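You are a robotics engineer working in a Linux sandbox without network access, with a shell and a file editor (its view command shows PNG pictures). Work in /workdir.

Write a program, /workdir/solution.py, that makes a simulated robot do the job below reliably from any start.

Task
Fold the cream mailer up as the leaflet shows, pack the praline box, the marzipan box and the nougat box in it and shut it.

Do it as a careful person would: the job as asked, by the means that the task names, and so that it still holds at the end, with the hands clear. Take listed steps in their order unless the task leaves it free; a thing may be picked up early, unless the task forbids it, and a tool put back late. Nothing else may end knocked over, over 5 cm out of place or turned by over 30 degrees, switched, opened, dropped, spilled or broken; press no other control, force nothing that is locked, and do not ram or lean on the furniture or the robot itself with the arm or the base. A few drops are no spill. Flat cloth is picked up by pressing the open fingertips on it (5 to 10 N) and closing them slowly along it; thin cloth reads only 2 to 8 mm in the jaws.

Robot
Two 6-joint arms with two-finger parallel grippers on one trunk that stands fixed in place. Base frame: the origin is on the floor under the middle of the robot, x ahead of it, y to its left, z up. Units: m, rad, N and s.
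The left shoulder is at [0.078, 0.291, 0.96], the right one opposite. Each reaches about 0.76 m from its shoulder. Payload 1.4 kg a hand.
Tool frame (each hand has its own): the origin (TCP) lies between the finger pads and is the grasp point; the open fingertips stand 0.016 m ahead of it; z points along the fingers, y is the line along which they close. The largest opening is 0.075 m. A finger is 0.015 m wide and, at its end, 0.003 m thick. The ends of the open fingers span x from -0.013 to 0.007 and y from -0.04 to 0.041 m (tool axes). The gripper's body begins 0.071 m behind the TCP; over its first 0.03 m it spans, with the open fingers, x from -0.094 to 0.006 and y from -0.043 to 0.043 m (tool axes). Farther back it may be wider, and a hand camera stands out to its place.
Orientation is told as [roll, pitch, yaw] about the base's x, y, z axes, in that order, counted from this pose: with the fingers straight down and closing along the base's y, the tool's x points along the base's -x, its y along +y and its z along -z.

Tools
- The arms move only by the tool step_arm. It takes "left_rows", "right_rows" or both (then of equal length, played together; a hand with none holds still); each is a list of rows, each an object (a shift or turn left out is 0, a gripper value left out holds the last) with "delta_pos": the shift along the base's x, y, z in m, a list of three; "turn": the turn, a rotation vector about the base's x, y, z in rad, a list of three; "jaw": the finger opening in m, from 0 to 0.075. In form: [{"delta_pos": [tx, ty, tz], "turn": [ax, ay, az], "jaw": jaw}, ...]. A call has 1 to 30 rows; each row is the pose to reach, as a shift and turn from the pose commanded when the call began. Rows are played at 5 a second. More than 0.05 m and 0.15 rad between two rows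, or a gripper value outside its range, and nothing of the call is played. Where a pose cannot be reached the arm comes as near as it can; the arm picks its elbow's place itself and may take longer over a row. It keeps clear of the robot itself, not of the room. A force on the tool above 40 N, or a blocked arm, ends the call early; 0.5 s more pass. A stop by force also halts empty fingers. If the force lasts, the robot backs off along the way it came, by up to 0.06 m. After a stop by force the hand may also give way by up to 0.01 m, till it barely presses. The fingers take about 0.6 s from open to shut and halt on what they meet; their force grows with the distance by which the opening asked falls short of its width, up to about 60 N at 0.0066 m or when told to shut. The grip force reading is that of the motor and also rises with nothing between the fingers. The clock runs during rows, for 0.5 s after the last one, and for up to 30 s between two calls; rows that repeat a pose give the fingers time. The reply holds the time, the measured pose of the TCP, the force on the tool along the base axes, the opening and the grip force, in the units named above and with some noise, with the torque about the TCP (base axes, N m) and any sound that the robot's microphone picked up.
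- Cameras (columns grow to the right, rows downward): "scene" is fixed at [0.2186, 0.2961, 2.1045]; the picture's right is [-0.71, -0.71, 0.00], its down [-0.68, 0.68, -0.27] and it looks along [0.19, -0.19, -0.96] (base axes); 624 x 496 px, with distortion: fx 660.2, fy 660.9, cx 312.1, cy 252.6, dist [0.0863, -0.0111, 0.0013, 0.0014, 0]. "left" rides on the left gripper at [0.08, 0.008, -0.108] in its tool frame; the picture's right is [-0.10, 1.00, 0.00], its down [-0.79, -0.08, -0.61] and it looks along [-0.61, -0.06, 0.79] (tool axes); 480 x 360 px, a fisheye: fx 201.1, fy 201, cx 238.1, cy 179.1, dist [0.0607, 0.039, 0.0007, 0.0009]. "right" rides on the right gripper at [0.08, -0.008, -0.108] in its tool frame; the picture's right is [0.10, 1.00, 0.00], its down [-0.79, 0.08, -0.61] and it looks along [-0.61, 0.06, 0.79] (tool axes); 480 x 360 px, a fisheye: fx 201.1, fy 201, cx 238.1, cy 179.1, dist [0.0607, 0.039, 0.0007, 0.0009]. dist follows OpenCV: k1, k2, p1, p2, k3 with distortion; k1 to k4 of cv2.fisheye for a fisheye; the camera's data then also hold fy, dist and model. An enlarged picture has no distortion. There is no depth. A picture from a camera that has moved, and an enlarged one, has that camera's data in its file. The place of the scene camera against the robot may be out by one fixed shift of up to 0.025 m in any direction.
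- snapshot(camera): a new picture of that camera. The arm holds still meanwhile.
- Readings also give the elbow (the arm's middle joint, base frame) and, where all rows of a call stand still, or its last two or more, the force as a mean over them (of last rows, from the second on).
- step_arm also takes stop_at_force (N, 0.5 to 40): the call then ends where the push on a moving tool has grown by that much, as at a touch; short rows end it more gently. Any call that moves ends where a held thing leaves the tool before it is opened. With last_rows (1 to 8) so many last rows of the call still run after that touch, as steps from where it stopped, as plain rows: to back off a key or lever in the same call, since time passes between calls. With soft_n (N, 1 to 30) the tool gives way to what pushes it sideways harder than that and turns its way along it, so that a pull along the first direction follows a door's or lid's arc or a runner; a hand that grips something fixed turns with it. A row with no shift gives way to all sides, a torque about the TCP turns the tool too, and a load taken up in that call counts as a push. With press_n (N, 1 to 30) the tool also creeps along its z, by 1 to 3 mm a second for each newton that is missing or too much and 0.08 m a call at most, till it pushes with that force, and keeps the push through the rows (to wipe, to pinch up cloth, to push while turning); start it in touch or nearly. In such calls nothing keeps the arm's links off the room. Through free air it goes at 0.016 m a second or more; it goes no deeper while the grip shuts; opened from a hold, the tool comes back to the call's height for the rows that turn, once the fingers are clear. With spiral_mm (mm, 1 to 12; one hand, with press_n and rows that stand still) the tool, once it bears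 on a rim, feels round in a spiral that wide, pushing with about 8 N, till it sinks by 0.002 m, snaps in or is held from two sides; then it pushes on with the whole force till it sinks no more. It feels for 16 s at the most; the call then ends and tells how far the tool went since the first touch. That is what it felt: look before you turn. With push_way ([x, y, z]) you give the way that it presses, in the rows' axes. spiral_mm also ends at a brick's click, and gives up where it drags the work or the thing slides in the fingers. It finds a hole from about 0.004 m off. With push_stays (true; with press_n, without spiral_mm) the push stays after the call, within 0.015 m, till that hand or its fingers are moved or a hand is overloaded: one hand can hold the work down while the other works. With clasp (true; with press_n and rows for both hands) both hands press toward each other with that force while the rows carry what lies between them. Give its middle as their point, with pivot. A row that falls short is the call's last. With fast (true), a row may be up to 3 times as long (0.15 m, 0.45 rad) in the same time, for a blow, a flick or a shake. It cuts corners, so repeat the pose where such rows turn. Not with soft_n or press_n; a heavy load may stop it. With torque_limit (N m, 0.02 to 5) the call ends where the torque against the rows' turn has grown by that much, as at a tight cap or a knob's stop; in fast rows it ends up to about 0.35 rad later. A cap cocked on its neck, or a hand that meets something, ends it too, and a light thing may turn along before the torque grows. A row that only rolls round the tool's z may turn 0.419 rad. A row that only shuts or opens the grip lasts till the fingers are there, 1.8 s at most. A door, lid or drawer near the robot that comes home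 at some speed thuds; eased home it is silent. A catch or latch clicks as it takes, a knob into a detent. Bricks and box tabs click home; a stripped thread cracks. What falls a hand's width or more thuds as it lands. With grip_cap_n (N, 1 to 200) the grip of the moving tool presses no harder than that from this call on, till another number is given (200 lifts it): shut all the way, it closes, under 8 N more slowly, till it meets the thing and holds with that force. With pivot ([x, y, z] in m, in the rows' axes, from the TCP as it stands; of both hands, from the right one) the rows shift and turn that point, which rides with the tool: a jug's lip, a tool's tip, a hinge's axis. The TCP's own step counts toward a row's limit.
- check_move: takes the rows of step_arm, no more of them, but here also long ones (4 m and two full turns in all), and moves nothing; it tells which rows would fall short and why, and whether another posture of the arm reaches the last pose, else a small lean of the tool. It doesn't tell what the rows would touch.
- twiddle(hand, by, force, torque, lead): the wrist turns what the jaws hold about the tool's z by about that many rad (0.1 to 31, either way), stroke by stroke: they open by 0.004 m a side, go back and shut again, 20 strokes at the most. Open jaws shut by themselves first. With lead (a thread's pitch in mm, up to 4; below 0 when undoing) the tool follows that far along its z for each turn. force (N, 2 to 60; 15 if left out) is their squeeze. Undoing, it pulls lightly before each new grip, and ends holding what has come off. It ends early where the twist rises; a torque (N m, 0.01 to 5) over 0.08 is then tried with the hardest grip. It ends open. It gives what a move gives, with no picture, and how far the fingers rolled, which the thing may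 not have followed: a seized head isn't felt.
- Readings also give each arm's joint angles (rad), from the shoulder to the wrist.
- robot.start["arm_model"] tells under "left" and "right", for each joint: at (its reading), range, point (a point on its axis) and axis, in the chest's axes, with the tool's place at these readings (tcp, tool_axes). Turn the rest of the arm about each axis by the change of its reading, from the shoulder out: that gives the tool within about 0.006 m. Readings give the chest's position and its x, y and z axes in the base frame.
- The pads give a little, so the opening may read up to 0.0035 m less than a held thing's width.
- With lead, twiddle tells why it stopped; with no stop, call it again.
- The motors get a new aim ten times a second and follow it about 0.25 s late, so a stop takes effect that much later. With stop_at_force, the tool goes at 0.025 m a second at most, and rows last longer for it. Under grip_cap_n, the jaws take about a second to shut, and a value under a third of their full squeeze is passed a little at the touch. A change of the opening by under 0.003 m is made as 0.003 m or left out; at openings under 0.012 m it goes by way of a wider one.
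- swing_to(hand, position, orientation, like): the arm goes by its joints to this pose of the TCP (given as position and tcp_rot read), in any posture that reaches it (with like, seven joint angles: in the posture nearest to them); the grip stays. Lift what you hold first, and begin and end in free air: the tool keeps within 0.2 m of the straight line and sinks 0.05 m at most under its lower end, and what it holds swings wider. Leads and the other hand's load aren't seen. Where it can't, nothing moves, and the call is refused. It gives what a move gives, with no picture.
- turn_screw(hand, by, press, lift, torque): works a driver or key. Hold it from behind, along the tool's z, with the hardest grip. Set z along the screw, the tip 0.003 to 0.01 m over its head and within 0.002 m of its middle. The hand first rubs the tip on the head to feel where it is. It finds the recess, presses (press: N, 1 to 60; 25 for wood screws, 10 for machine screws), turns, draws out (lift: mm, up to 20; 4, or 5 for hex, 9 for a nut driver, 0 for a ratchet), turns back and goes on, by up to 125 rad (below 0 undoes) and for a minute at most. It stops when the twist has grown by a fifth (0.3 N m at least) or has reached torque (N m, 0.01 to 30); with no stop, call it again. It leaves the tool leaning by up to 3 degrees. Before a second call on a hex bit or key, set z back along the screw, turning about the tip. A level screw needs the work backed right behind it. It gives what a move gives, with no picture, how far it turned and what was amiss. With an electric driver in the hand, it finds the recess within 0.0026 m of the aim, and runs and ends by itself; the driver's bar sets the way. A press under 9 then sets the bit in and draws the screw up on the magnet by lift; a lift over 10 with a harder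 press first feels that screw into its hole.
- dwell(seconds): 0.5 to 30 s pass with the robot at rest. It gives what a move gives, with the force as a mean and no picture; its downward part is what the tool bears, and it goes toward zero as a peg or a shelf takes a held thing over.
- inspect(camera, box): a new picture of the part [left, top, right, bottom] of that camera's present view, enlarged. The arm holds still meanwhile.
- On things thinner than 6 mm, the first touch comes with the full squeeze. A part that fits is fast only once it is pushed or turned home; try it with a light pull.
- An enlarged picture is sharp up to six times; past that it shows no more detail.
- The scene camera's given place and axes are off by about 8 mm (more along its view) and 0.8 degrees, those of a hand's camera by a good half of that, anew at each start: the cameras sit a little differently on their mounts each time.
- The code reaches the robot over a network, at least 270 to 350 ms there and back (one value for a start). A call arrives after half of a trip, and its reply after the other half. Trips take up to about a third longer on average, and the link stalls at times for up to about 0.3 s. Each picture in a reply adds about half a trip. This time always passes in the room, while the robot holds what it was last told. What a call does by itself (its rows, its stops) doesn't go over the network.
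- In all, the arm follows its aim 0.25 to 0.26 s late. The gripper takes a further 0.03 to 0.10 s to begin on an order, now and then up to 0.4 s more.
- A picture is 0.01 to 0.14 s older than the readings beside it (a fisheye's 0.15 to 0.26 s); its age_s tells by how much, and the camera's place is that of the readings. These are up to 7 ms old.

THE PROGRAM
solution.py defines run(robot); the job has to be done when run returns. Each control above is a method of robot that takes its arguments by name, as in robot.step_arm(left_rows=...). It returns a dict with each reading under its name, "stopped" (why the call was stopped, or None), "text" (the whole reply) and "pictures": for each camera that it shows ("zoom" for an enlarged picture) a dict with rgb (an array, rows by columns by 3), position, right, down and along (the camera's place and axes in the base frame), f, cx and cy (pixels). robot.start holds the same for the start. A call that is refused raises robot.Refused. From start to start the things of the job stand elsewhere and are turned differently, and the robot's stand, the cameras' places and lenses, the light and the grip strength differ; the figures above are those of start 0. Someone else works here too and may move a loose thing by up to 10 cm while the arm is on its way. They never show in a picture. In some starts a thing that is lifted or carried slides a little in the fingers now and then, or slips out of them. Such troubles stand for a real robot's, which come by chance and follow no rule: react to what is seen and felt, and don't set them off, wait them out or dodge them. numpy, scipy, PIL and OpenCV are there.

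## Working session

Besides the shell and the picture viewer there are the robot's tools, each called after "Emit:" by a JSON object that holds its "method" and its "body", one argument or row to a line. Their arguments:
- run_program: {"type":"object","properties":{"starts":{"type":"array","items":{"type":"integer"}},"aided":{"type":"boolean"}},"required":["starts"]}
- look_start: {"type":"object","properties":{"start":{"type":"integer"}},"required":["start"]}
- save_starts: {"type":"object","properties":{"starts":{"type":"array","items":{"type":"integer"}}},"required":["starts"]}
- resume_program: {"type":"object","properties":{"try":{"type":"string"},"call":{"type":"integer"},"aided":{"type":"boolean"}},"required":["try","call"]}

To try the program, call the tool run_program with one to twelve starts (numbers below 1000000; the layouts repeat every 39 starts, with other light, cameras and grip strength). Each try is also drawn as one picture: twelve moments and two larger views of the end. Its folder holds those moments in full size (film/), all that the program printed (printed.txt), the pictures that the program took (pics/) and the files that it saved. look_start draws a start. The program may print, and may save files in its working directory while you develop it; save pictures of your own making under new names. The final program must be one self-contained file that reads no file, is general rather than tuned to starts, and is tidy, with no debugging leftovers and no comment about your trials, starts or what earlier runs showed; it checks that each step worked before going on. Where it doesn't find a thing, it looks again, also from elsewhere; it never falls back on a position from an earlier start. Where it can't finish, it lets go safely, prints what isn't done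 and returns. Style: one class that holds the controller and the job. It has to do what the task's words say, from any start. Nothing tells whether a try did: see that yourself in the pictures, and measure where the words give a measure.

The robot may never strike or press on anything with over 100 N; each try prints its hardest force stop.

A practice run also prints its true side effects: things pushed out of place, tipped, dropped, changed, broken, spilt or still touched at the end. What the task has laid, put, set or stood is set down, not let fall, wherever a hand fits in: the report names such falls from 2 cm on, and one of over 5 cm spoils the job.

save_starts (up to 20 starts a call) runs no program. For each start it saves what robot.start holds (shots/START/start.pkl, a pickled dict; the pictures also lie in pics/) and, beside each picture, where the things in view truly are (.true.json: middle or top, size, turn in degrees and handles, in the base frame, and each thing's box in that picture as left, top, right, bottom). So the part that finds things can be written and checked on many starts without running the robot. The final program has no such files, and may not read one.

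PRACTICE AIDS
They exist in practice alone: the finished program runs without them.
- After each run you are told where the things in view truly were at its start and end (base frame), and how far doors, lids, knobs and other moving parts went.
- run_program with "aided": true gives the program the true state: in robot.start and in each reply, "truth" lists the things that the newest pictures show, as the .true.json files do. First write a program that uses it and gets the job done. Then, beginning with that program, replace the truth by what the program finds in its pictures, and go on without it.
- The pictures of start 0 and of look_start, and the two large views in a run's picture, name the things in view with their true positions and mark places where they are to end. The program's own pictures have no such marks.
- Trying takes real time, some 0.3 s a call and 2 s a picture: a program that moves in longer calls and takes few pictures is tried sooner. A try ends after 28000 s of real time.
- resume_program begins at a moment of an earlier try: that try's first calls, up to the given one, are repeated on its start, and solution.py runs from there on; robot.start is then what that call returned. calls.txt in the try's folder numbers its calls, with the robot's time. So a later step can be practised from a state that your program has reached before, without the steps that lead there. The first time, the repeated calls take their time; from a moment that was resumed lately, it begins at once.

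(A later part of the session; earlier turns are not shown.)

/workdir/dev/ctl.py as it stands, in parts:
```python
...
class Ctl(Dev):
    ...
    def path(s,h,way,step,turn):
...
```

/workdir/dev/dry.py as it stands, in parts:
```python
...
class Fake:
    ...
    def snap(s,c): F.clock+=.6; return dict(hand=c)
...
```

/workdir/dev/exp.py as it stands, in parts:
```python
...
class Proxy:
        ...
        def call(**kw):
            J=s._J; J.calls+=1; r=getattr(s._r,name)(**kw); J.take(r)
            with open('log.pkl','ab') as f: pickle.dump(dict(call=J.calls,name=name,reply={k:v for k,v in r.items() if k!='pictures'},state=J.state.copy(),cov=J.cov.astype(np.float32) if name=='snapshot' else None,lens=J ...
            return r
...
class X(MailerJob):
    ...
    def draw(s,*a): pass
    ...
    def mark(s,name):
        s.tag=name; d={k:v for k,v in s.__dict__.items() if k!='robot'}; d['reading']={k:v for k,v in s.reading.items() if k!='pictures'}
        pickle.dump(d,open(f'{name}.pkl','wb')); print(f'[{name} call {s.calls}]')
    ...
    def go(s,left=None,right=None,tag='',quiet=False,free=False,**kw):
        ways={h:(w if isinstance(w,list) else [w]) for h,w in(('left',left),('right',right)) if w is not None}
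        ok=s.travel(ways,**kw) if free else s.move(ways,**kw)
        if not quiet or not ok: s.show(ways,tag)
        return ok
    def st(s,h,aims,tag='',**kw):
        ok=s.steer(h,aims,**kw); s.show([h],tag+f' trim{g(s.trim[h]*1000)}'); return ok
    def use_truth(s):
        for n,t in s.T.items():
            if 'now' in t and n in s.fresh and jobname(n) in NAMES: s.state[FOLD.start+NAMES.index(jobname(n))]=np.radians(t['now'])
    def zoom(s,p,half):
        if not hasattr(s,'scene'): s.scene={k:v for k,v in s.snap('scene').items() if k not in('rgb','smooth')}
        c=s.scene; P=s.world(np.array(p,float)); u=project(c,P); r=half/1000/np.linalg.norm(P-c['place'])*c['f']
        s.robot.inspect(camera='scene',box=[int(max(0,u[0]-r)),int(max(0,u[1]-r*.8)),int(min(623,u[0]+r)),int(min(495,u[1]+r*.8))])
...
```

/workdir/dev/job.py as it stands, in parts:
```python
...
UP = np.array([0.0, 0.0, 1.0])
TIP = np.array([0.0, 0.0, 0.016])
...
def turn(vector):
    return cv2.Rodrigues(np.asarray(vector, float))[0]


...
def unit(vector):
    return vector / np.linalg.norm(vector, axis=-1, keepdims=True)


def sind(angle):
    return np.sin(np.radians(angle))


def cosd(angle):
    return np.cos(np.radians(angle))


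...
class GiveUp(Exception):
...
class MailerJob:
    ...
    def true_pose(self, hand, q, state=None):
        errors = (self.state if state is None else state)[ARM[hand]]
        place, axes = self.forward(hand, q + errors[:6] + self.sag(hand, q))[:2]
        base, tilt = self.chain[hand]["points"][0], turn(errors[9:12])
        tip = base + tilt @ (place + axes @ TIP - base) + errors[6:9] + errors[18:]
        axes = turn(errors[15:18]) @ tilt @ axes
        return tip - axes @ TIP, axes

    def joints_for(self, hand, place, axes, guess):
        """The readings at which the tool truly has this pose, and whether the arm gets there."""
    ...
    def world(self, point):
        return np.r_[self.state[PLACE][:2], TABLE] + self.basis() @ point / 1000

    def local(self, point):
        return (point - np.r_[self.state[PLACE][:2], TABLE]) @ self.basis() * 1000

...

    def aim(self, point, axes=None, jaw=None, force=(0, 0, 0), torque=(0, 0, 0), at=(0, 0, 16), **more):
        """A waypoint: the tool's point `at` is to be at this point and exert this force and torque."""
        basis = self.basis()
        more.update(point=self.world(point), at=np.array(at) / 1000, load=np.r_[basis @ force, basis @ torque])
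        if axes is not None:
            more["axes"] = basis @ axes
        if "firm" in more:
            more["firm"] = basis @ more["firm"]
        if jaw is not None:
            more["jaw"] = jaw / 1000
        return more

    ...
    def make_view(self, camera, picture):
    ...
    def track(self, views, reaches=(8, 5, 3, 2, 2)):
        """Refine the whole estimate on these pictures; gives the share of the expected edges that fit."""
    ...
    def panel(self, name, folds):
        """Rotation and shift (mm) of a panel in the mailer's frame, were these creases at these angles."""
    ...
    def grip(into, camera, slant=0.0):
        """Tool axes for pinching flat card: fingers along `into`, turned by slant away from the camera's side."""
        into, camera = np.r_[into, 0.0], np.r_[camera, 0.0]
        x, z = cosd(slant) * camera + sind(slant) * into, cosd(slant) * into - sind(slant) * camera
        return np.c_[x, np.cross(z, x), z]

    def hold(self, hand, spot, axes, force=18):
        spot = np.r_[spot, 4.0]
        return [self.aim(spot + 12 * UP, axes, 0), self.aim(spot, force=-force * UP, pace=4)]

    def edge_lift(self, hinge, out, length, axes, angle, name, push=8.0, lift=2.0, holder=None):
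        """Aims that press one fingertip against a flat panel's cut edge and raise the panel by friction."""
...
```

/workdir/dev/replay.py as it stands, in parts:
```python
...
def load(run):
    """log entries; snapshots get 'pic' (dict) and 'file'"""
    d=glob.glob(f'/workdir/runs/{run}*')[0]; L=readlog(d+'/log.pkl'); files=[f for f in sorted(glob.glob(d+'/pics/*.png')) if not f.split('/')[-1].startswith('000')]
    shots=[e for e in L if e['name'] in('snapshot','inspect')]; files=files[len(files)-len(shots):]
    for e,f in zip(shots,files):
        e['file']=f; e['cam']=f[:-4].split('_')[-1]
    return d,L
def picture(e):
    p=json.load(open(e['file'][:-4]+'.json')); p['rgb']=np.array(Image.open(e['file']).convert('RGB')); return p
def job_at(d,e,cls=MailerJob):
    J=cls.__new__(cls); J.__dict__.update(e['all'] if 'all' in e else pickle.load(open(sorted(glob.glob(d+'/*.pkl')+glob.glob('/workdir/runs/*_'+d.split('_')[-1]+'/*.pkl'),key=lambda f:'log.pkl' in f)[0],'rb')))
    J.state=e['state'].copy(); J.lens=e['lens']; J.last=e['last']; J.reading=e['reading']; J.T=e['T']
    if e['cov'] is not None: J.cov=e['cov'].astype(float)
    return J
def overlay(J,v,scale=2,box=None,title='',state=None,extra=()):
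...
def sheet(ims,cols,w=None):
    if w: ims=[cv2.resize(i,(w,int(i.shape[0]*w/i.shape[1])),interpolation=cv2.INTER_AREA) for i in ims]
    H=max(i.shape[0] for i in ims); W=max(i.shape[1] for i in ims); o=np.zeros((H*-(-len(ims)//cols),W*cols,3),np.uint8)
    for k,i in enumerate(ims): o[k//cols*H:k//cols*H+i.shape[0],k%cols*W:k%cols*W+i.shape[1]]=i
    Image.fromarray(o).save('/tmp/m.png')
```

Emit:
{"method": "resume_program", "body": {
  "try": "021_start12",
  "call": 19,
  "aided": true
}}

```text
start 12: the program ran to its end; ended at 98 s after 28 calls; force stops 0; side effects: parcel is still touched; parcel front is still touched; picture: runs/025_start12/film.png
truly, at the start (base frame, m): cream mailer middle [0.421, 0.167, 0.721], turned -84.0 degrees; praline box middle [0.623, -0.085, 0.739], turned -102.0 degrees; cream mailer inside top [0.425, 0.168, 0.723], turned -84.0 degrees; marzipan box middle [0.607, -0.161, 0.738], turned -102.0 degrees; nougat box middle [0.59, -0.237, 0.738], turned -102.0 degrees; cream mailer front wall middle [0.336, 0.158, 0.721], turned to 0.0 degrees (shut 90.0, open 0.0); cream mailer right front ear middle [0.348, 0.05, 0.721], turned to -0.0 degrees (shut 90.0, open 0.0); cream mailer right outer wall middle [0.433, 0.048, 0.721], turned to -0.0 degrees (shut 90.0, open 0.0); cream mailer left front ear middle [0.326, 0.267, 0.721], turned to -0.0 degrees (shut 90.0, open 0.0); cream mailer right wall top middle [0.437, 0.013, 0.721], turned to 0.0 degrees (shut 90.0, open 0.0); cream mailer right inner wall middle [0.441, -0.021, 0.721], turned to 0.0 degrees (shut 90.0, open 0.0); cream mailer left outer wall middle [0.408, 0.287, 0.721], turned to -0.0 degrees (shut 90.0, open 0.0); cream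 mailer back wall middle [0.506, 0.176, 0.721], turned to -0.0 degrees (shut 90.0, open 0.0); cream mailer right back ear middle [0.516, 0.068, 0.721], turned to 0.0 degrees (shut 90.0, open 0.0); cream mailer left wall top middle [0.405, 0.321, 0.721], turned to 0.0 degrees (shut 90.0, open 0.0); cream mailer left back ear middle [0.493, 0.284, 0.721], turned to 0.0 degrees (shut 90.0, open 0.0)
truly, at the end (base frame, m): cream mailer middle [0.422, 0.167, 0.721], turned -84.0 degrees; praline box middle [0.623, -0.085, 0.739], turned -102.0 degrees; cream mailer inside top [0.426, 0.168, 0.723], turned -84.0 degrees; marzipan box middle [0.607, -0.161, 0.738], turned -102.0 degrees; nougat box middle [0.59, -0.237, 0.738], turned -102.0 degrees; cream mailer front wall middle [0.338, 0.158, 0.724], turned to 3.9 degrees (shut 90.0, open 0.0); cream mailer back wall middle [0.507, 0.177, 0.722], turned to 0.0 degrees (shut 90.0, open 0.0); cream mailer right front ear middle [0.351, 0.05, 0.724], turned to 0.0 degrees (shut 90.0, open 0.0); cream mailer right back ear middle [0.518, 0.068, 0.722], turned to 0.0 degrees (shut 90.0, open 0.0); cream mailer right outer wall middle [0.435, 0.048, 0.722], turned to 0.0 degrees (shut 90.0, open 0.0); cream mailer left back ear middle [0.494, 0.285, 0.722], turned to 0.0 degrees (shut 90.0, open 0.0); cream mailer left front ear middle [0.327, 0.266, 0.724], turned to 0.0 degrees (shut 90.0, open 0.0); cream mailer left outer wall middle [0.409, 0.287, 0.722], turned to 0.0 degrees (shut 90.0, open 0.0); cream mailer lid middle [0.591, 0.186, 0.722], turned to -0.0 degrees (shut 90.0, open 0.0); cream mailer right wall top middle [0.439, 0.013, 0.722], turned to -0.0 degrees (shut 90.0, open 0.0); cream mailer right lid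 wing middle [0.602, 0.086, 0.722], turned to 0.0 degrees (shut 90.0, open 0.0)
truly, parts that move: cream mailer front wall turns from 90 (shut) to 0 (open) degrees: 0 at the start, 0 to 6.9 on the way, 3.9 at the end; cream mailer right front ear turns from 90 (shut) to 0 (open) degrees: -0 at the start, -0 to -0 on the way, 0 at the end; cream mailer right outer wall turns from 90 (shut) to 0 (open) degrees: -0 at the start, -0 to -0 on the way, 0 at the end; cream mailer left front ear turns from 90 (shut) to 0 (open) degrees: -0 at the start, -0 to -0 on the way, 0 at the end; cream mailer right wall top turns from 90 (shut) to 0 (open) degrees: 0 at the start, 0 to 0 on the way, -0 at the end; cream mailer right inner wall turns from 90 (shut) to 0 (open) degrees: 0 at the start, 0 to 0 on the way, 0 at the end; cream mailer left outer wall turns from 90 (shut) to 0 (open) degrees: -0 at the start, -0 to -0 on the way, 0 at the end; cream mailer back wall turns from 90 (shut) to 0 (open) degrees: -0 at the start, -0 to -0 on the way, 0 at the end
#23 hold 54s l=13,29,2 e=-2,-3,-2 r=1 F=-0.2,0.2,-19.6 w=0   | 421,167,-84 
#25 (90, 12, -16) 59s r=37,-112,3 e=7,5,3 r=2 F=-1.4,7.8,-5.1 w=29   | 421,167,-84 
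#26  0 60s r=37,-111,4 e=7,6,4 r=2 F=-1.6,8.0,-2.5 w=29   | 421,167,-84 
#27  1 62s r=36,-111,5 e=6,6,3 r=2 F=-1.5,7.9,-1.4 w=29   | 421,167,-84 
#28  2 64s r=37,-111,6 e=6,6,1 r=2 F=-1.4,7.8,-0.4 w=29   | 421,167,-84 
#29  3 66s r=37,-110,10 e=6,6,1 r=2 F=-1.2,7.7,0.8 w=29   | 421,167,-84 FW=4
#30  3.5 67s r=37,-110,13 e=7,6,-1 r=2 F=-1.0,7.8,1.4 w=29   | 421,167,-84 FW=7
#31  3.5 69s r=33,-63,38 e=3,51,18 r=9 F=-0.4,0.8,1.4 w=28   | 421,167,-84 
#33 off 72s r=35,-130,36 e=5,-0,-4 r=1 F=-0.4,-0.3,0.7 w=28   | 421,167,-84 
#35 (90, 12, -30) 78s r=48,-111,5 e=8,6,5 r=2 F=-1.5,7.8,-4.1 w=29   | 421,167,-84 
#36  0 79s r=44,-81,20 e=4,36,20 r=7 F=-0.7,1.7,0.3 w=28   | 421,167,-84 
#38 off 82s r=42,-128,39 e=2,2,-1 r=1 F=-0.6,0.0,-1.0 w=28   | 421,167,-84 
#40 (90, 0, -16) 88s r=30,-109,3 e=5,8,3 r=2 F=-0.6,9.7,-3.0 w=29   | 422,167,-84 
#41  0 90s r=30,-108,3 e=5,9,3 r=2 F=-0.8,9.9,-0.8 w=29   | 422,167,-84 
#42  1 91s r=30,-108,5 e=5,9,3 r=2 F=-0.7,9.7,0.1 w=29   | 422,167,-84 
#43  2 93s r=30,-108,7 e=5,9,2 r=2 F=-0.7,9.8,0.5 w=29   | 422,167,-84 FW=2
#44  3 95s r=30,-107,9 e=5,9,-0 r=2 F=-0.5,9.8,1.3 w=29   | 422,167,-84 FW=4
#45  3.5 96s r=30,-94,13 e=0,-0,-0 r=0 F=0.0,0.0,0.0 w=29  ['right hand out of reach, approached as far as the arm can: row 2 (row 2: the arm would meet the other arm; short by 0.004 m and 0.0 rad)'] | 422,167,-84 FW=4
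#47 off 98s r=30,-94,13 e=-0,-0,0 r=0 F=0.0,0.0,0.0 w=29  ['right hand out of reach, approached as far as the arm can: row 1 (row 1: the arm would meet the other arm; short by 0.009 m and 0.0 rad)'] | 422,167,-84 FW=4
```

```bash
cd /workdir
cat > solution.py <<'E'
import sys, re; sys.path.insert(0,'/workdir/dev')
from exp import *
def run(robot):
    J=X(robot,'/workdir/runs/021_start12/cal.pkl'); A=J.attitude
    s=np.sign(A(-90)[:,1]@(0,1,0)); u=-30
    J.go([J.aim((u,-84,40),A(-90,0,-3),75,swing=True)],quiet=True,free=True); J.track([J.snap('left')])
    for cap,N in((6,16),(12,26)):
        at=(0,s*37.5,16)
        J.st('left',[J.aim((u,-47,12),A(-90,0,-3),75,at=at)],'over',within=1)
        J.go([J.aim((u,-47,3),at=at,pace=3),J.aim((u,-47,3),at=(0,s*37.5,16),force=(0,0,-N),torque=(2*.075,0,0),rows=4)],tag='down',trimmed=True); J.snap('left')
        J.go([J.aim((u,-47,3),jaw=0,at=at,force=(0,0,-N),torque=(2*.075,0,0),rows=8)],tag='shut',trimmed=True,grip_cap_n=cap); J.snap('left')
        w=J.reading['left_width']*1000 if not J.dry else 69; at=(0,s*w/2,16)
        p=J.local((lambda pr:pr[0]+pr[1]@np.array(at)/1000)(J.true_pose('left',J.last['left']['q'])))
        for a in(15,35):
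            J.go([J.aim(p,A(-90,0,a),at=at,force=(0,0,-N),torque=(-.2,0,0))],tag=f'{a}',trimmed=True); J.snap('left')
        J.go([J.aim(p,jaw=75,at=at,force=(0,0,-N),rows=4),J.aim(p+(0,-4,4),at=at),J.aim(p+(0,-4,50),at=at)],tag='off'); J.snap('left')
        if J.T['cream mailer front wall']['now']>4: break
E
python3 dev/dry.py 12 2>&1 | head
```

```text
   run:16 (14 rows) left joint3 -2@14
   run:16 (17 rows) left joint3 -2@17
dry time 44
```

Emit:
{"method": "resume_program", "body": {
  "try": "021_start12",
  "call": 19,
  "aided": true
}}

```text
start 12: the program ran to its end; ended at 96 s after 27 calls; force stops 1, the hardest at 40 N; side effects: parcel is still touched; parcel front is still touched; picture: runs/026_start12/film.png
truly, at the start (base frame, m): cream mailer middle [0.421, 0.167, 0.721], turned -84.0 degrees; praline box middle [0.623, -0.085, 0.739], turned -102.0 degrees; cream mailer inside top [0.425, 0.168, 0.723], turned -84.0 degrees; marzipan box middle [0.607, -0.161, 0.738], turned -102.0 degrees; nougat box middle [0.59, -0.237, 0.738], turned -102.0 degrees; cream mailer front wall middle [0.336, 0.158, 0.721], turned to 0.0 degrees (shut 90.0, open 0.0); cream mailer right front ear middle [0.348, 0.05, 0.721], turned to -0.0 degrees (shut 90.0, open 0.0); cream mailer right outer wall middle [0.433, 0.048, 0.721], turned to -0.0 degrees (shut 90.0, open 0.0); cream mailer left front ear middle [0.326, 0.267, 0.721], turned to -0.0 degrees (shut 90.0, open 0.0); cream mailer right wall top middle [0.437, 0.013, 0.721], turned to 0.0 degrees (shut 90.0, open 0.0); cream mailer right inner wall middle [0.441, -0.021, 0.721], turned to 0.0 degrees (shut 90.0, open 0.0); cream mailer left outer wall middle [0.408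, 0.287, 0.721], turned to -0.0 degrees (shut 90.0, open 0.0); cream mailer back wall middle [0.506, 0.176, 0.721], turned to -0.0 degrees (shut 90.0, open 0.0); cream mailer right back ear middle [0.516, 0.068, 0.721], turned to 0.0 degrees (shut 90.0, open 0.0); cream mailer left wall top middle [0.405, 0.321, 0.721], turned to 0.0 degrees (shut 90.0, open 0.0); cream mailer left back ear middle [0.493, 0.284, 0.721], turned to 0.0 degrees (shut 90.0, open 0.0)
truly, at the end (base frame, m): cream mailer middle [0.43, 0.169, 0.722], turned -85.0 degrees; praline box middle [0.623, -0.085, 0.739], turned -102.0 degrees; cream mailer inside top [0.434, 0.17, 0.723], turned -85.0 degrees; marzipan box middle [0.607, -0.161, 0.738], turned -102.0 degrees; nougat box middle [0.59, -0.237, 0.738], turned -102.0 degrees; cream mailer front wall middle [0.345, 0.162, 0.721], turned to 0.0 degrees (shut 90.0, open 0.0); cream mailer right back ear middle [0.523, 0.068, 0.722], turned to 0.0 degrees (shut 90.0, open 0.0); cream mailer right wall top middle [0.443, 0.015, 0.722], turned to 0.0 degrees (shut 90.0, open 0.0); cream mailer right outer wall middle [0.44, 0.05, 0.722], turned to 0.0 degrees (shut 90.0, open 0.0); cream mailer left front ear middle [0.337, 0.271, 0.722], turned to 0.0 degrees (shut 90.0, open 0.0); cream mailer right inner wall middle [0.445, -0.019, 0.722], turned to 0.0 degrees (shut 90.0, open 0.0); cream mailer left outer wall middle [0.42, 0.289, 0.722], turned to 0.0 degrees (shut 90.0, open 0.0); cream mailer right front ear middle [0.355, 0.054, 0.722], turned to 0.0 degrees (shut 90.0, open 0.0); cream mailer right lid wing middle [0.607, 0.083, 0.722], turned to 0.0 degrees (shut 90.0, open 0.0); cream mailer left wall top middle [0.417,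 0.324, 0.722], turned to -0.0 degrees (shut 90.0, open 0.0); cream mailer back wall middle [0.515, 0.176, 0.722], turned to 0.0 degrees (shut 90.0, open 0.0)
truly, parts that move: cream mailer front wall turns from 90 (shut) to 0 (open) degrees: 0 at the start, 0 to 0.1 on the way, 0 at the end; cream mailer right front ear turns from 90 (shut) to 0 (open) degrees: -0 at the start, -0 to -0 on the way, 0 at the end; cream mailer right outer wall turns from 90 (shut) to 0 (open) degrees: -0 at the start, -0 to -0 on the way, 0 at the end; cream mailer left front ear turns from 90 (shut) to 0 (open) degrees: -0 at the start, -0 to -0 on the way, 0 at the end; cream mailer right wall top turns from 90 (shut) to 0 (open) degrees: 0 at the start, 0 to 0 on the way, 0 at the end; cream mailer right inner wall turns from 90 (shut) to 0 (open) degrees: 0 at the start, 0 to 0 on the way, 0 at the end; cream mailer left outer wall turns from 90 (shut) to 0 (open) degrees: -0 at the start, -0 to -0 on the way, 0 at the end; cream mailer back wall turns from 90 (shut) to 0 (open) degrees: -0 at the start, -0 to -0 on the way, 0 at the end
#25 over trim-9,-6,-4,5,1,-19 56s l=-28,-46,12 e=2,1,-0 r=0 F=-0.5,0.9,-1.8 w=75   | 421,167,-84 
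#26 down 59s l=-29,-49,4 e=1,-2,1 r=1 F=-0.6,1.7,-17.0 w=75   | 421,167,-84 
#28 shut 67s l=-28,-50,3 e=2,-3,0 r=1 F=-0.9,2.0,-17.8 w=65   | 419,167,-84 
#30 15 70s l=-28,-47,2 e=2,4,-0 r=2 F=-0.3,-0.7,-14.9 w=47   | 418,167,-84 
#32 35 73s l=-24,-37,-12 e=6,15,-15 r=5 F=-0.2,-0.7,-9.6 w=0   | 413,166,-84 
#34 off 76s l=-26,-93,30 e=-0,-0,-0 r=0 F=0.0,0.0,0.0 w=75  ['left hand out of reach, approached as far as the arm can: row 10 (row 10: the arm would meet the other arm; short by 0.01 m and 0.017 rad)'] | 413,166,-84 
#36 over trim0,0,0,0,0,0 78s l=-26,-93,30 e=-0,-0,-0 r=0 F=0.0,0.0,0.0 w=75  ['left hand out of reach, approached as far as the arm can: row 1 (row 1: the arm would meet the other arm; short by 0.002 m and 0.07 rad)'] | 413,166,-84 
#37 down 82s l=-29,-43,2 e=1,4,-1 r=2 F=0.2,0.7,-25.2 w=73   | 429,169,-85 
#39 shut 89s l=-26,-14,-16 e=4,33,-19 r=9 F=1.3,-0.6,-19.3 w=0   | 428,169,-85 
#41 15 90s l=-27,-46,3 e=-0,0,0 r=0 F=0.0,0.0,0.0 w=0  ['left hand out of reach, approached as far as the arm can: row 2 (row 2: the arm would meet the other arm; short by 0.01 m and 0.035 rad)'] | 428,169,-85 
#43 35 94s l=-33,-55,11 e=0,-0,-0 r=0 F=0.0,0.0,0.0 w=0 stopped in row 10 (left hand): the force on the tool passed its limit at 40 N (the readings are from after the stop); the commanded pose is now the measured one ['stops so far: 1, the hardest at 40 N', 'stopped in row 10 (left hand): the force on the tool passed its limit at 40 N (the readings are from after the stop); the commanded pose is now the measured one'] | 428,169,-85 
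#45 off 95s l=-31,-74,26 e=0,0,-0 r=0 F=0.0,0.0,0.0 w=74  ['left hand out of reach, approached as far as the arm can: row 1 (row 1: the arm would meet the other arm; short by 0.005 m and 0.017 rad)', 'stops so far: 1, the hardest at 40 N'] | 430,169,-85
```

```bash
cd /workdir; python3 - <<'E'
import sys; sys.path.insert(0,'/workdir/dev')
from replay import *
d,L=load('026'); ims=[]
for e in L:
    if e['call'] in(27,29,31,33):
        J=job_at(d,e); v=J.make_view(e['cam'],picture(e)); ims.append(overlay(J,v,3,(130,100,350,230),title=str(e['call'])))
    if e['call'] in (26,28,30,32): print(e['reply']['left_grip_force'],e['reply']['clock'])
sheet(ims,2)
E
```

```text
0.2 59.2
6.3 67.2
0.0 70.0
0.2 72.8
```

View /tmp/m.png

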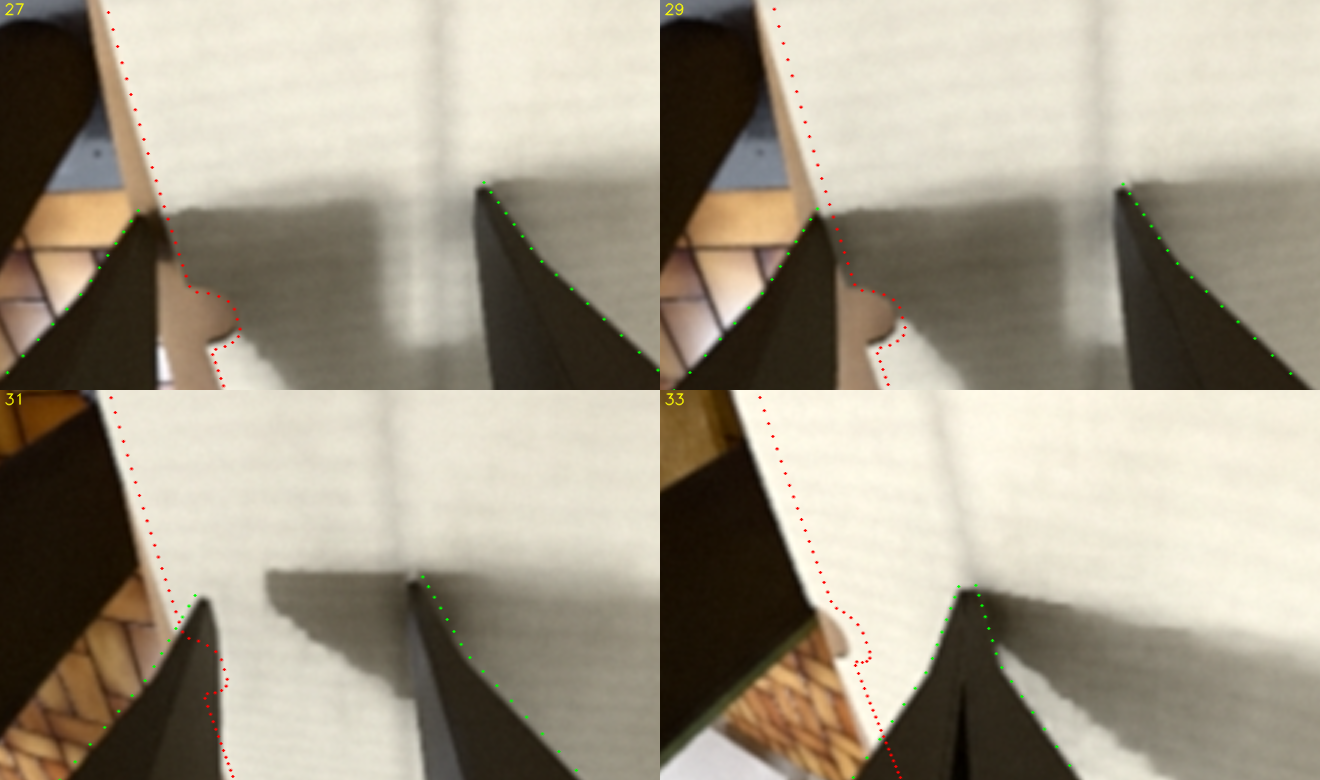

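```bash
cd /workdir
cat > solution.py <<'E'
import sys, re; sys.path.insert(0,'/workdir/dev')
from exp import *
def run(robot):
    J=X(robot,'/workdir/runs/021_start12/cal.pkl'); A=J.attitude; E='left front ear'
    lift=lambda:J.edge_lift((-85,-85),(-1,0),52.2,A(0,-14,-10),50,E,9,1.5)
    come,work,leave=lift(); H=A(70,20,-5)
    J.go([dict(come[0],swing=True)],[J.aim((130,-60,80)),J.aim((60,-85,50),H,0,swing=True)],quiet=True,free=True); J.track([J.snap('right')]); J.track([J.snap('left')])
    come,work,leave=lift()
    J.go(come,J.hold('right',(60,-85),H,20),tag='hold')
    J.go(work[:3],tag='edge'); J.go(work[3:9],tag='30'); J.go(work[9:],tag='50'); J.snap('left')
    at=(0,14,16)
    def arc(a,r): return J.aim((-85-r*cosd(a)-1.5*sind(a),-92,1.5+r*sind(a)),at=at,folds={E:a})
    J.go([J.aim((-130,-85,42),at=at,rows=3),J.aim((-138,-88,25),at=at),J.aim((-138,-92,12),at=at)],pace=6,tag='low'); J.snap('left')
    if not J.dry and J.T['cream mailer left front ear']['now']<15: return
    J.st('left',[J.aim((-122,-92,17),at=at),J.aim((-106,-94,26),at=at,folds={E:60}),J.aim((-90,-96,28),A(0,-4,-15),at=at,folds={E:85})],'up'); J.snap('left')
    J.go([J.aim((-85,-96,27),A(0,0,-15),8,ease=True,rows=4,folds={E:90})],[J.aim((60,-85,25)),J.aim((40,5,25),A(80,18,0))],tag='round')
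    J.go([J.aim((-85,-96,27),jaw=0,rows=3)],J.hold('right',(40,5),A(80,18,0),20),tag='pinch',grip_cap_n=12); J.snap('left'); J.zoom((-40,-40,30),160)
    J.mark('pinch'); J.draw()
    spot=np.array([-85-38.,-54-40.,1.5]); rot,shift=J.panel(E,{}); p,R=J.true_pose('left',J.last['left']['q']); at=R.T@(J.world(rot@spot+shift)-p)*1000; print(at)
    def ear(b,e,axes,share=0,**kw):
        folds={'front':b,E:e}; rot,shift=J.panel(E,folds); p=rot@spot+shift; r=p-(p[0],-54,1.5)
        return J.aim(p,axes,at=at,folds=folds,force=np.cross((-1,0,0),r)/(r@r)*170*share,**kw)
    for bs in((10,20,30),(40,50,60),(70,80,88)):
        J.st('left',[ear(b,90,A(0,0,-15+b/88*15),1.2) for b in bs],f'b{bs[-1]}',tries=0,trimmed=bs[0]>10); J.snap('left')
    J.zoom((-40,-40,30),160); J.draw(); J.mark('raised')
    J.go([ear(88,90,A(0,0,0),1,rows=2)],grip_cap_n=200,trimmed=True,tag='firm')
    G=J.panel(E,{})[0].T@A(0,0,0)
    def rigid(b,e,share): return ear(b,e,J.panel(E,{'front':b,E:e})[0]@G,share)
    J.st('left',[rigid(86,e,.8) for e in(75,60,45,30,15,0)],'flat',tries=0); J.snap('left'); J.draw()
    J.st('left',[rigid(86,e,.8) for e in(-10,-22)],'neg',tries=0); J.snap('left'); J.zoom((-40,-40,30),160)
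    J.st('left',[rigid(86,0,.8)]+[rigid(b,0,1) for b in(93,100,107)],'over',tries=1); J.snap('left'); J.zoom((-40,-40,30),160); J.draw()
    J.go([rigid(b,0,0) for b in(100,93,88)],tag='back')
    J.go([dict(rigid(88,0,0),jaw=.03,rows=3),J.aim((-125,-56,90))],tag='off'); J.use_truth(); J.snap('left'); J.zoom((-40,-40,30),160)
    J.mark('front')
E
python3 dev/dry.py 12 2>&1 | head -30
```

```text
   run:13 (11 rows) left~left front ear -3@11
   run:15 (10 rows) left~left front ear -2@10
Traceback (most recent call last):
  File "/workdir/dev/dry.py", line 89, in <module>
    runpy.run_path('/workdir/solution.py')['run'](F); print('dry time',round(F.clock))
    ~~~~~~~~~~~~~~~~~~~~~~~~~~~~~~~~~~~~~~~~~~~~~^^^
  File "/workdir/solution.py", line 16, in run
    J.go([J.aim((-85,-96,27),A(0,0,-15),8,ease=True,rows=4,folds={E:90})],[J.aim((60,-85,25)),J.aim((40,5,25),A(80,18,0))],tag='round')
    ~~~~^^^^^^^^^^^^^^^^^^^^^^^^^^^^^^^^^^^^^^^^^^^^^^^^^^^^^^^^^^^^^^^^^^^^^^^^^^^^^^^^^^^^^^^^^^^^^^^^^^^^^^^^^^^^^^^^^^^^^^^^^^^^^^^
  File "/workdir/dev/exp.py", line 48, in go
    ok=s.travel(ways,**kw) if free else s.move(ways,**kw)
                                        ~~~~~~^^^^^^^^^^^
  File "/workdir/dev/dry.py", line 61, in checked
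    plans={h:s.plan(h,a,pace) for h,a in ways.items()}; n=max(map(len,plans.values())); worst={}; state=s.state.copy()
             ~~~~~~^^^^^^^^^^
  File "/workdir/dev/job.py", line 261, in plan
    q = self.reach(hand, start + (end - start) * part - rot @ at, rot, rows[-1]["q"])
  File "/workdir/dev/job.py", line 270, in reach
    raise GiveUp(f"the {hand} hand cannot reach {np.round(place, 3)} {np.round(q, 2)}")
job.GiveUp: the right hand cannot reach [0.4 0.1 0.8] [ 0.8  1.5  0.3  1.1  1.3 -0.6]
```

```bash
cd /workdir; python3 - <<'E'
s=open('dev/job.py').read()
s=s.replace('''    def aim(self, point''','''    def within_reach(self, hand, point, axes, spare=0.3):
        """These tool axes, leant toward the arm's shoulder as far as it takes to leave the elbow bent."""
        tip, basis, chain = self.world(np.array(point, float)), self.basis(), self.chain[hand]
        across = unit(np.cross(tip - chain["points"][0], UP))
        for lean in np.radians(np.arange(0, 50, 2)):
            leant = turn(across * lean) @ basis @ axes
            q, possible = self.joints_for(hand, tip - leant @ TIP, leant, chain["rest"])
            if possible and q[2] > chain["limits"][2, 0] + spare:
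                return basis.T @ leant
        raise GiveUp(f"the {hand} hand cannot reach {np.round(tip, 3)}")

    def aim(self, point''')
open('dev/job.py','w').write(s)
s=open('solution.py').read()
s=s.replace("H=A(70,20,-5)","H=J.within_reach('right',(60,-85,0),A(70,8,0)); H2=J.within_reach('right',(62,10,0),A(80,10,4))").replace("J.aim((40,5,25),A(80,18,0))","J.aim((62,10,25),H2)").replace("(40,5),A(80,18,0)","(62,10),H2")
s=s.replace("    come,work,leave=lift(); H=","    come,work,leave=lift(); H=").replace("    J.go([dict(come[0],swing=True)]","    print(H[:,2]*57,H2[:,2]*57)\n    J.go([dict(come[0],swing=True)]")
open('solution.py','w').write(s)
E
python3 dev/dry.py 12 2>&1 | tail -30
```

```text
[ -7.9  -0.  -56.4] [-15.1   1.8 -54.9]
   run:14 (11 rows) left~left front ear -3@11
   run:16 (10 rows) hands -12@10, arms -6@10, left~left front ear -2@10
   run:17 (13 rows) cmd hands -0@6, hands -12@1, arms -15@7, left~left front ear -1@4
   run:18 (8 rows) left~left front ear -4@3
[pinch] 34s
[-5.2 -1.5  4.4]
   run:25 (6 rows) left~left front ear -5@1
   run:25 (6 rows) left~left front ear -4@1
   run:25 (7 rows) left~left front ear -5@2
[raised] 43s
   run:27 (2 rows) left~left front ear -4@2
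   run:30 (15 rows) left~left front ear -4@5
   run:30 (15 rows) left~left front ear -4@5
   run:31 (7 rows) left joint5 -9@7, left~left front ear -4@3
   run:32 (11 rows) left joint5 -3@1, left~left front ear -4@11
   run:32 (2 rows) hands -2@2, left~left front ear -4@2
   run:33 (5 rows) hands -1@1, left~left front ear -4@2
[front] 66s
dry time 66
```

View /tmp/m.png

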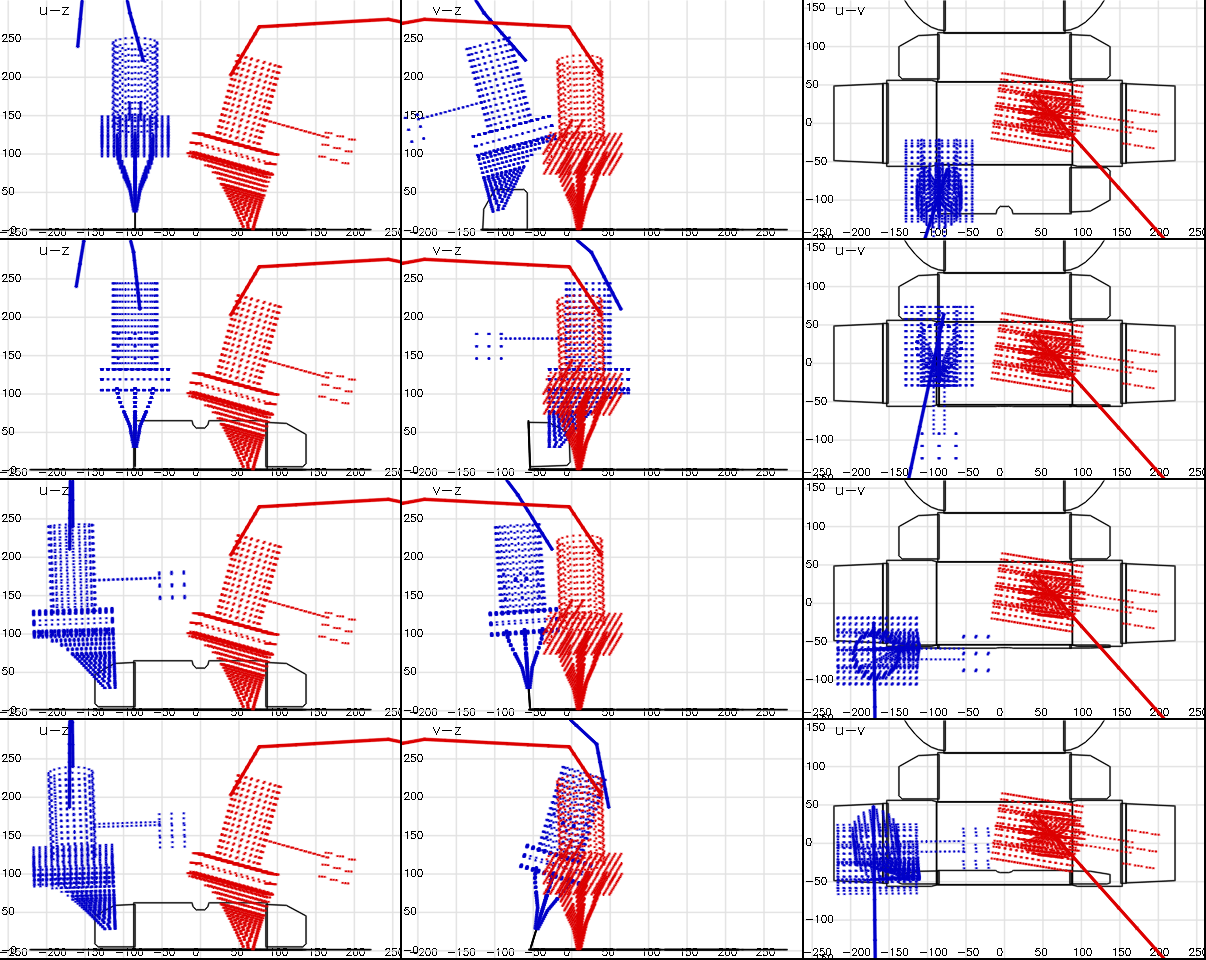

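```bash
cd /workdir; sed -i 's/A(70,8,0)/A(70,18,0)/; s/A(80,10,4)/A(80,18,4)/; s/(62,10/(66,10/g; s/(60,-85/(66,-85/g; /print(H\[:,2\]/d' solution.py; python3 dev/dry.py 12 2>&1 | grep -v 'left~left front ear -.@[0-9]*$' | cut -c1-100
```

```text
   run:16 (13 rows) left~left front ear -1@4, right joint2 -12@13
   run:17 (8 rows) left~left front ear -4@3, right joint2 -5@1
[pinch] 33s
[-5.2 -1.5  4.4]
[raised] 42s
[front] 65s
dry time 65
```

Emit:
{"method": "resume_program", "body": {
  "try": "021_start12",
  "call": 19,
  "aided": true
}}

```text
start 12: the program ran to its end; ended at 119 s after 41 calls; force stops 0; side effects: parcel is still touched; picture: runs/027_start12/film.png
truly, at the start (base frame, m): cream mailer middle [0.421, 0.167, 0.721], turned -84.0 degrees; praline box middle [0.623, -0.085, 0.739], turned -102.0 degrees; cream mailer inside top [0.425, 0.168, 0.723], turned -84.0 degrees; marzipan box middle [0.607, -0.161, 0.738], turned -102.0 degrees; nougat box middle [0.59, -0.237, 0.738], turned -102.0 degrees; cream mailer front wall middle [0.336, 0.158, 0.721], turned to 0.0 degrees (shut 90.0, open 0.0); cream mailer right front ear middle [0.348, 0.05, 0.721], turned to -0.0 degrees (shut 90.0, open 0.0); cream mailer right outer wall middle [0.433, 0.048, 0.721], turned to -0.0 degrees (shut 90.0, open 0.0); cream mailer left front ear middle [0.326, 0.267, 0.721], turned to -0.0 degrees (shut 90.0, open 0.0); cream mailer right wall top middle [0.437, 0.013, 0.721], turned to 0.0 degrees (shut 90.0, open 0.0); cream mailer right inner wall middle [0.441, -0.021, 0.721], turned to 0.0 degrees (shut 90.0, open 0.0); cream mailer left outer wall middle [0.408, 0.287, 0.721], turned to -0.0 degrees (shut 90.0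, open 0.0); cream mailer back wall middle [0.506, 0.176, 0.721], turned to -0.0 degrees (shut 90.0, open 0.0); cream mailer right back ear middle [0.516, 0.068, 0.721], turned to 0.0 degrees (shut 90.0, open 0.0); cream mailer left wall top middle [0.405, 0.321, 0.721], turned to 0.0 degrees (shut 90.0, open 0.0); cream mailer left back ear middle [0.493, 0.284, 0.721], turned to 0.0 degrees (shut 90.0, open 0.0)
truly, at the end (base frame, m): cream mailer middle [0.461, 0.17, 0.721], turned -81.0 degrees; praline box middle [0.623, -0.085, 0.739], turned -102.0 degrees; cream mailer inside top [0.465, 0.171, 0.723], turned -81.0 degrees; marzipan box middle [0.607, -0.161, 0.738], turned -102.0 degrees; nougat box middle [0.59, -0.237, 0.738], turned -102.0 degrees; cream mailer right outer wall middle [0.481, 0.051, 0.722], turned to 0.7 degrees (shut 90.0, open 0.0); cream mailer right front ear middle [0.408, 0.051, 0.746], turned to -1.3 degrees (shut 90.0, open 0.0); cream mailer left front ear middle [0.374, 0.266, 0.747], turned to 3.4 degrees (shut 90.0, open 0.0); cream mailer right wall top middle [0.486, 0.017, 0.722], turned to -0.0 degrees (shut 90.0, open 0.0); cream mailer front wall middle [0.39, 0.158, 0.747], turned to 54.2 degrees (shut 90.0, open 0.0); cream mailer right back ear middle [0.562, 0.076, 0.722], turned to 1.3 degrees (shut 90.0, open 0.0); cream mailer right inner wall middle [0.492, -0.017, 0.723], turned to -0.0 degrees (shut 90.0, open 0.0); cream mailer back wall middle [0.546, 0.184, 0.721], turned to -0.0 degrees (shut 90.0, open 0.0); cream mailer left outer wall middle [0.441, 0.288, 0.722], turned to 0.0 degrees (shut 90.0, open 0.0); cream mailer left wall top middle [0.436, 0.323, 0.722], turned to 0.0 degrees (shut 90.0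, open 0.0); cream mailer left inner wall middle [0.43, 0.356, 0.722], turned to 0.0 degrees (shut 90.0, open 0.0)
truly, parts that move: cream mailer front wall turns from 90 (shut) to 0 (open) degrees: 0 at the start, 0 to 97 on the way, 54.2 at the end; cream mailer right front ear turns from 90 (shut) to 0 (open) degrees: -0 at the start, -3.7 to 1.5 on the way, -1.3 at the end; cream mailer right outer wall turns from 90 (shut) to 0 (open) degrees: -0 at the start, -0 to 2.4 on the way, 0.7 at the end; cream mailer left front ear turns from 90 (shut) to 0 (open) degrees: -0 at the start, -24.7 to 90.1 on the way, 3.4 at the end; cream mailer right wall top turns from 90 (shut) to 0 (open) degrees: 0 at the start, 0 to 0 on the way, -0 at the end; cream mailer right inner wall turns from 90 (shut) to 0 (open) degrees: 0 at the start, 0 to 0 on the way, -0 at the end; cream mailer left outer wall turns from 90 (shut) to 0 (open) degrees: -0 at the start, -0.1 to -0 on the way, 0 at the end; cream mailer back wall turns from 90 (shut) to 0 (open) degrees: -0 at the start, -0.1 to -0 on the way, -0 at the end
#23 hold 53s l=-145,-85,25 e=-1,-0,0 r=0 F=0.3,0.0,0.4 w=28 r=73,-93,1 e=7,-7,-3 r=2 F=-0.2,0.4,-19.2 w=0   | 421,167,-84 
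#24 edge 57s l=-134,-89,4 e=3,-4,3 r=1 F=9.1,0.9,-7.7 w=29   | 421,167,-84 
#25 30 60s l=-129,-89,26 e=1,-4,-1 r=1 F=8.2,0.2,-2.5 w=29   | 421,167,-84 LFE=26
#26 50 63s l=-120,-89,39 e=-1,-4,-1 r=1 F=7.4,0.5,-6.8 w=29   | 421,167,-84 LFE=45
#28 low 67s l=-139,-93,12 e=-1,-1,0 r=0 F=0.6,0.2,-2.1 w=28   | 421,167,-84 LFE=20
#31 up trim0,3,2,3,-30,-6 72s l=-91,-95,28 e=-1,1,0 r=1 F=1.1,-0.4,-0.6 w=28   | 421,167,-84 LFE=83
#33 round 76s l=-86,-97,26 e=-1,-1,-1 r=1 F=0.3,0.1,0.1 w=7 r=67,7,24 e=1,-3,-1 r=0 F=1.1,-0.5,4.3 w=0   | 421,163,-83 LFE=81
#34 pinch 79s l=-86,-97,27 e=-1,-1,-0 r=0 F=0.2,0.1,-0.0 w=2 r=70,3,-0 e=4,-6,-4 r=2 F=0.0,0.3,-19.2 w=0   | 419,167,-84 LFE=90
[pinch call 37]
[-5.2 -1.5  4.4]
#38 b30 trim3,-3,-16,-23,1,14 83s l=-88,-82,51 e=-5,-12,-4 r=2 F=0.6,4.8,2.9 w=2   | 422,168,-86 tilt2 FW=8 RFE=2 ROW=2 LFE=88 RBE=2
#40 b60 trim2,-16,-22,-87,-17,52 86s l=-93,-60,52 e=-9,-19,-3 r=5 F=2.6,7.5,-0.7 w=3   | 431,168,-90 tilt1 FW=15 ROW=2 LFE=90 RBE=2
#42 b88 trim8,7,-38,-130,-49,75 89s l=-94,-28,49 e=-11,-11,6 r=3 F=4.8,8.3,-4.2 w=6   | 449,163,-96 FW=19 LFE=86
[raised call 44]
#45 firm 91s l=-93,-27,49 e=-9,-10,6 r=4 F=7.4,9.4,-10.8 w=6   | 449,163,-96 FW=21 LFE=86
#47 flat trim-5,-5,4,14,77,10 100s l=-135,-17,46 e=-12,38,5 r=12 F=-3.1,3.7,-3.5 w=2   | 470,168,-86 tilt1 FW=80 LFE=-12
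#49 neg trim1,3,22,110,-42,-12 103s l=-128,-32,50 e=-7,37,10 r=8 F=0.1,-4.9,8.8 w=2   | 469,168,-85 tilt2 FW=78 ROW=2 LFE=-25 RBE=2
#54 over trim47,48,48,255,-55,-38 111s l=-131,-8,45 e=-8,33,5 r=7 F=7.3,-9.8,-10.3 w=2   | 468,168,-85 FW=97 RFE=-4 LFE=-3
#57 back 114s l=-130,-28,46 e=-7,26,5 r=5 F=1.6,-3.3,-1.0 w=2   | 461,170,-81 FW=82 LFE=2
#58 off 117s l=-125,-57,89 e=-0,-1,-1 r=0 F=-0.1,-0.0,0.6 w=30   | 461,170,-81 FW=54 LFE=3
[front call 60]
```

```bash
cd /workdir
python3 - <<'E'
import pickle
L=pickle.load(open('/workdir/dev/layouts.pkl','rb')); print(L[12].keys()); print(L[12]['cream mailer']); print([v for k,v in L[12].items() if 'board' in k])
E
cat dev/layouts.py | head -30
```

```text
dict_keys(['cream mailer', 'praline box', 'cream mailer inside', 'marzipan box', 'nougat box', 'cream mailer front wall', 'cream mailer right front ear', 'cream mailer right outer wall', 'cream mailer left front ear', 'cream mailer right wall top', 'cream mailer right inner wall', 'cream mailer left outer wall', 'cream mailer back wall', 'cream mailer right back ear', 'cream mailer left wall top', 'cream mailer left back ear'])
{'name': 'cream mailer', 'centre': [0.421, 0.167, 0.721], 'size': [0.176, 0.108, 0.003], 'yaw': -84.0, 'tilt': 0, 'foot_top_z': [0.72, 0.723], 'box': [216, 101, 310, 168]}
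[]
import sys; sys.path.insert(0,'/workdir/dev')
from lib import *
import glob, pickle
names={}
L={}
for s in range(39):
    T={}
    for f in glob.glob(f'/workdir/shots/{s}/pics/*.true.json'):
        d=json.load(open(f))
        for t in (d if isinstance(d,list) else d.get('things',d)): T[t['name']]=t; names[t['name']]=names.get(t['name'],0)+1
    L[s]=T
pickle.dump(L,open('/workdir/dev/layouts.pkl','wb'))
print(names)
tiles=[]
for s in range(39):
    c=loadpic(f'/workdir/shots/{s}/pics/000_scene.png')
    xs=np.linspace(1.0,0.05,190); ys=np.linspace(0.7,-0.6,260)
    X,Y=np.meshgrid(xs,ys,indexing='ij'); P=np.c_[X.ravel(),Y.ravel(),np.full(X.size,0.72)]
    u=project(c,P).astype(np.float32); u[(P-c['position'])@c['along']<0.3*np.linalg.norm(P-c['position'],axis=1)]=-9
    im=cv2.remap(cv2.GaussianBlur(c['rgb'],(0,0),0.8),u.reshape(190,260,2),None,cv2.INTER_LINEAR)
    for x in (0.2,0.4,0.6,0.8):
        for y in (-0.4,-0.2,0,0.2,0.4): cv2.circle(im,(int((0.7-y)*200),int((1-x)*200)),1,(0,255,255),-1)
    cv2.putText(im,str(s),(3,14),0,0.5,(255,255,0),1); tiles.append(im)
tiles.append(tiles[0]*0)
cv2.imwrite('/tmp/lay1.png',np.vstack([np.hstack(tiles[i:i+5]) for i in range(0,20,5)])[:,:,::-1])
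cv2.imwrite('/tmp/lay2.png',np.vstack([np.hstack(tiles[i:i+5]) for i in range(20,40,5)])[:,:,::-1])
```

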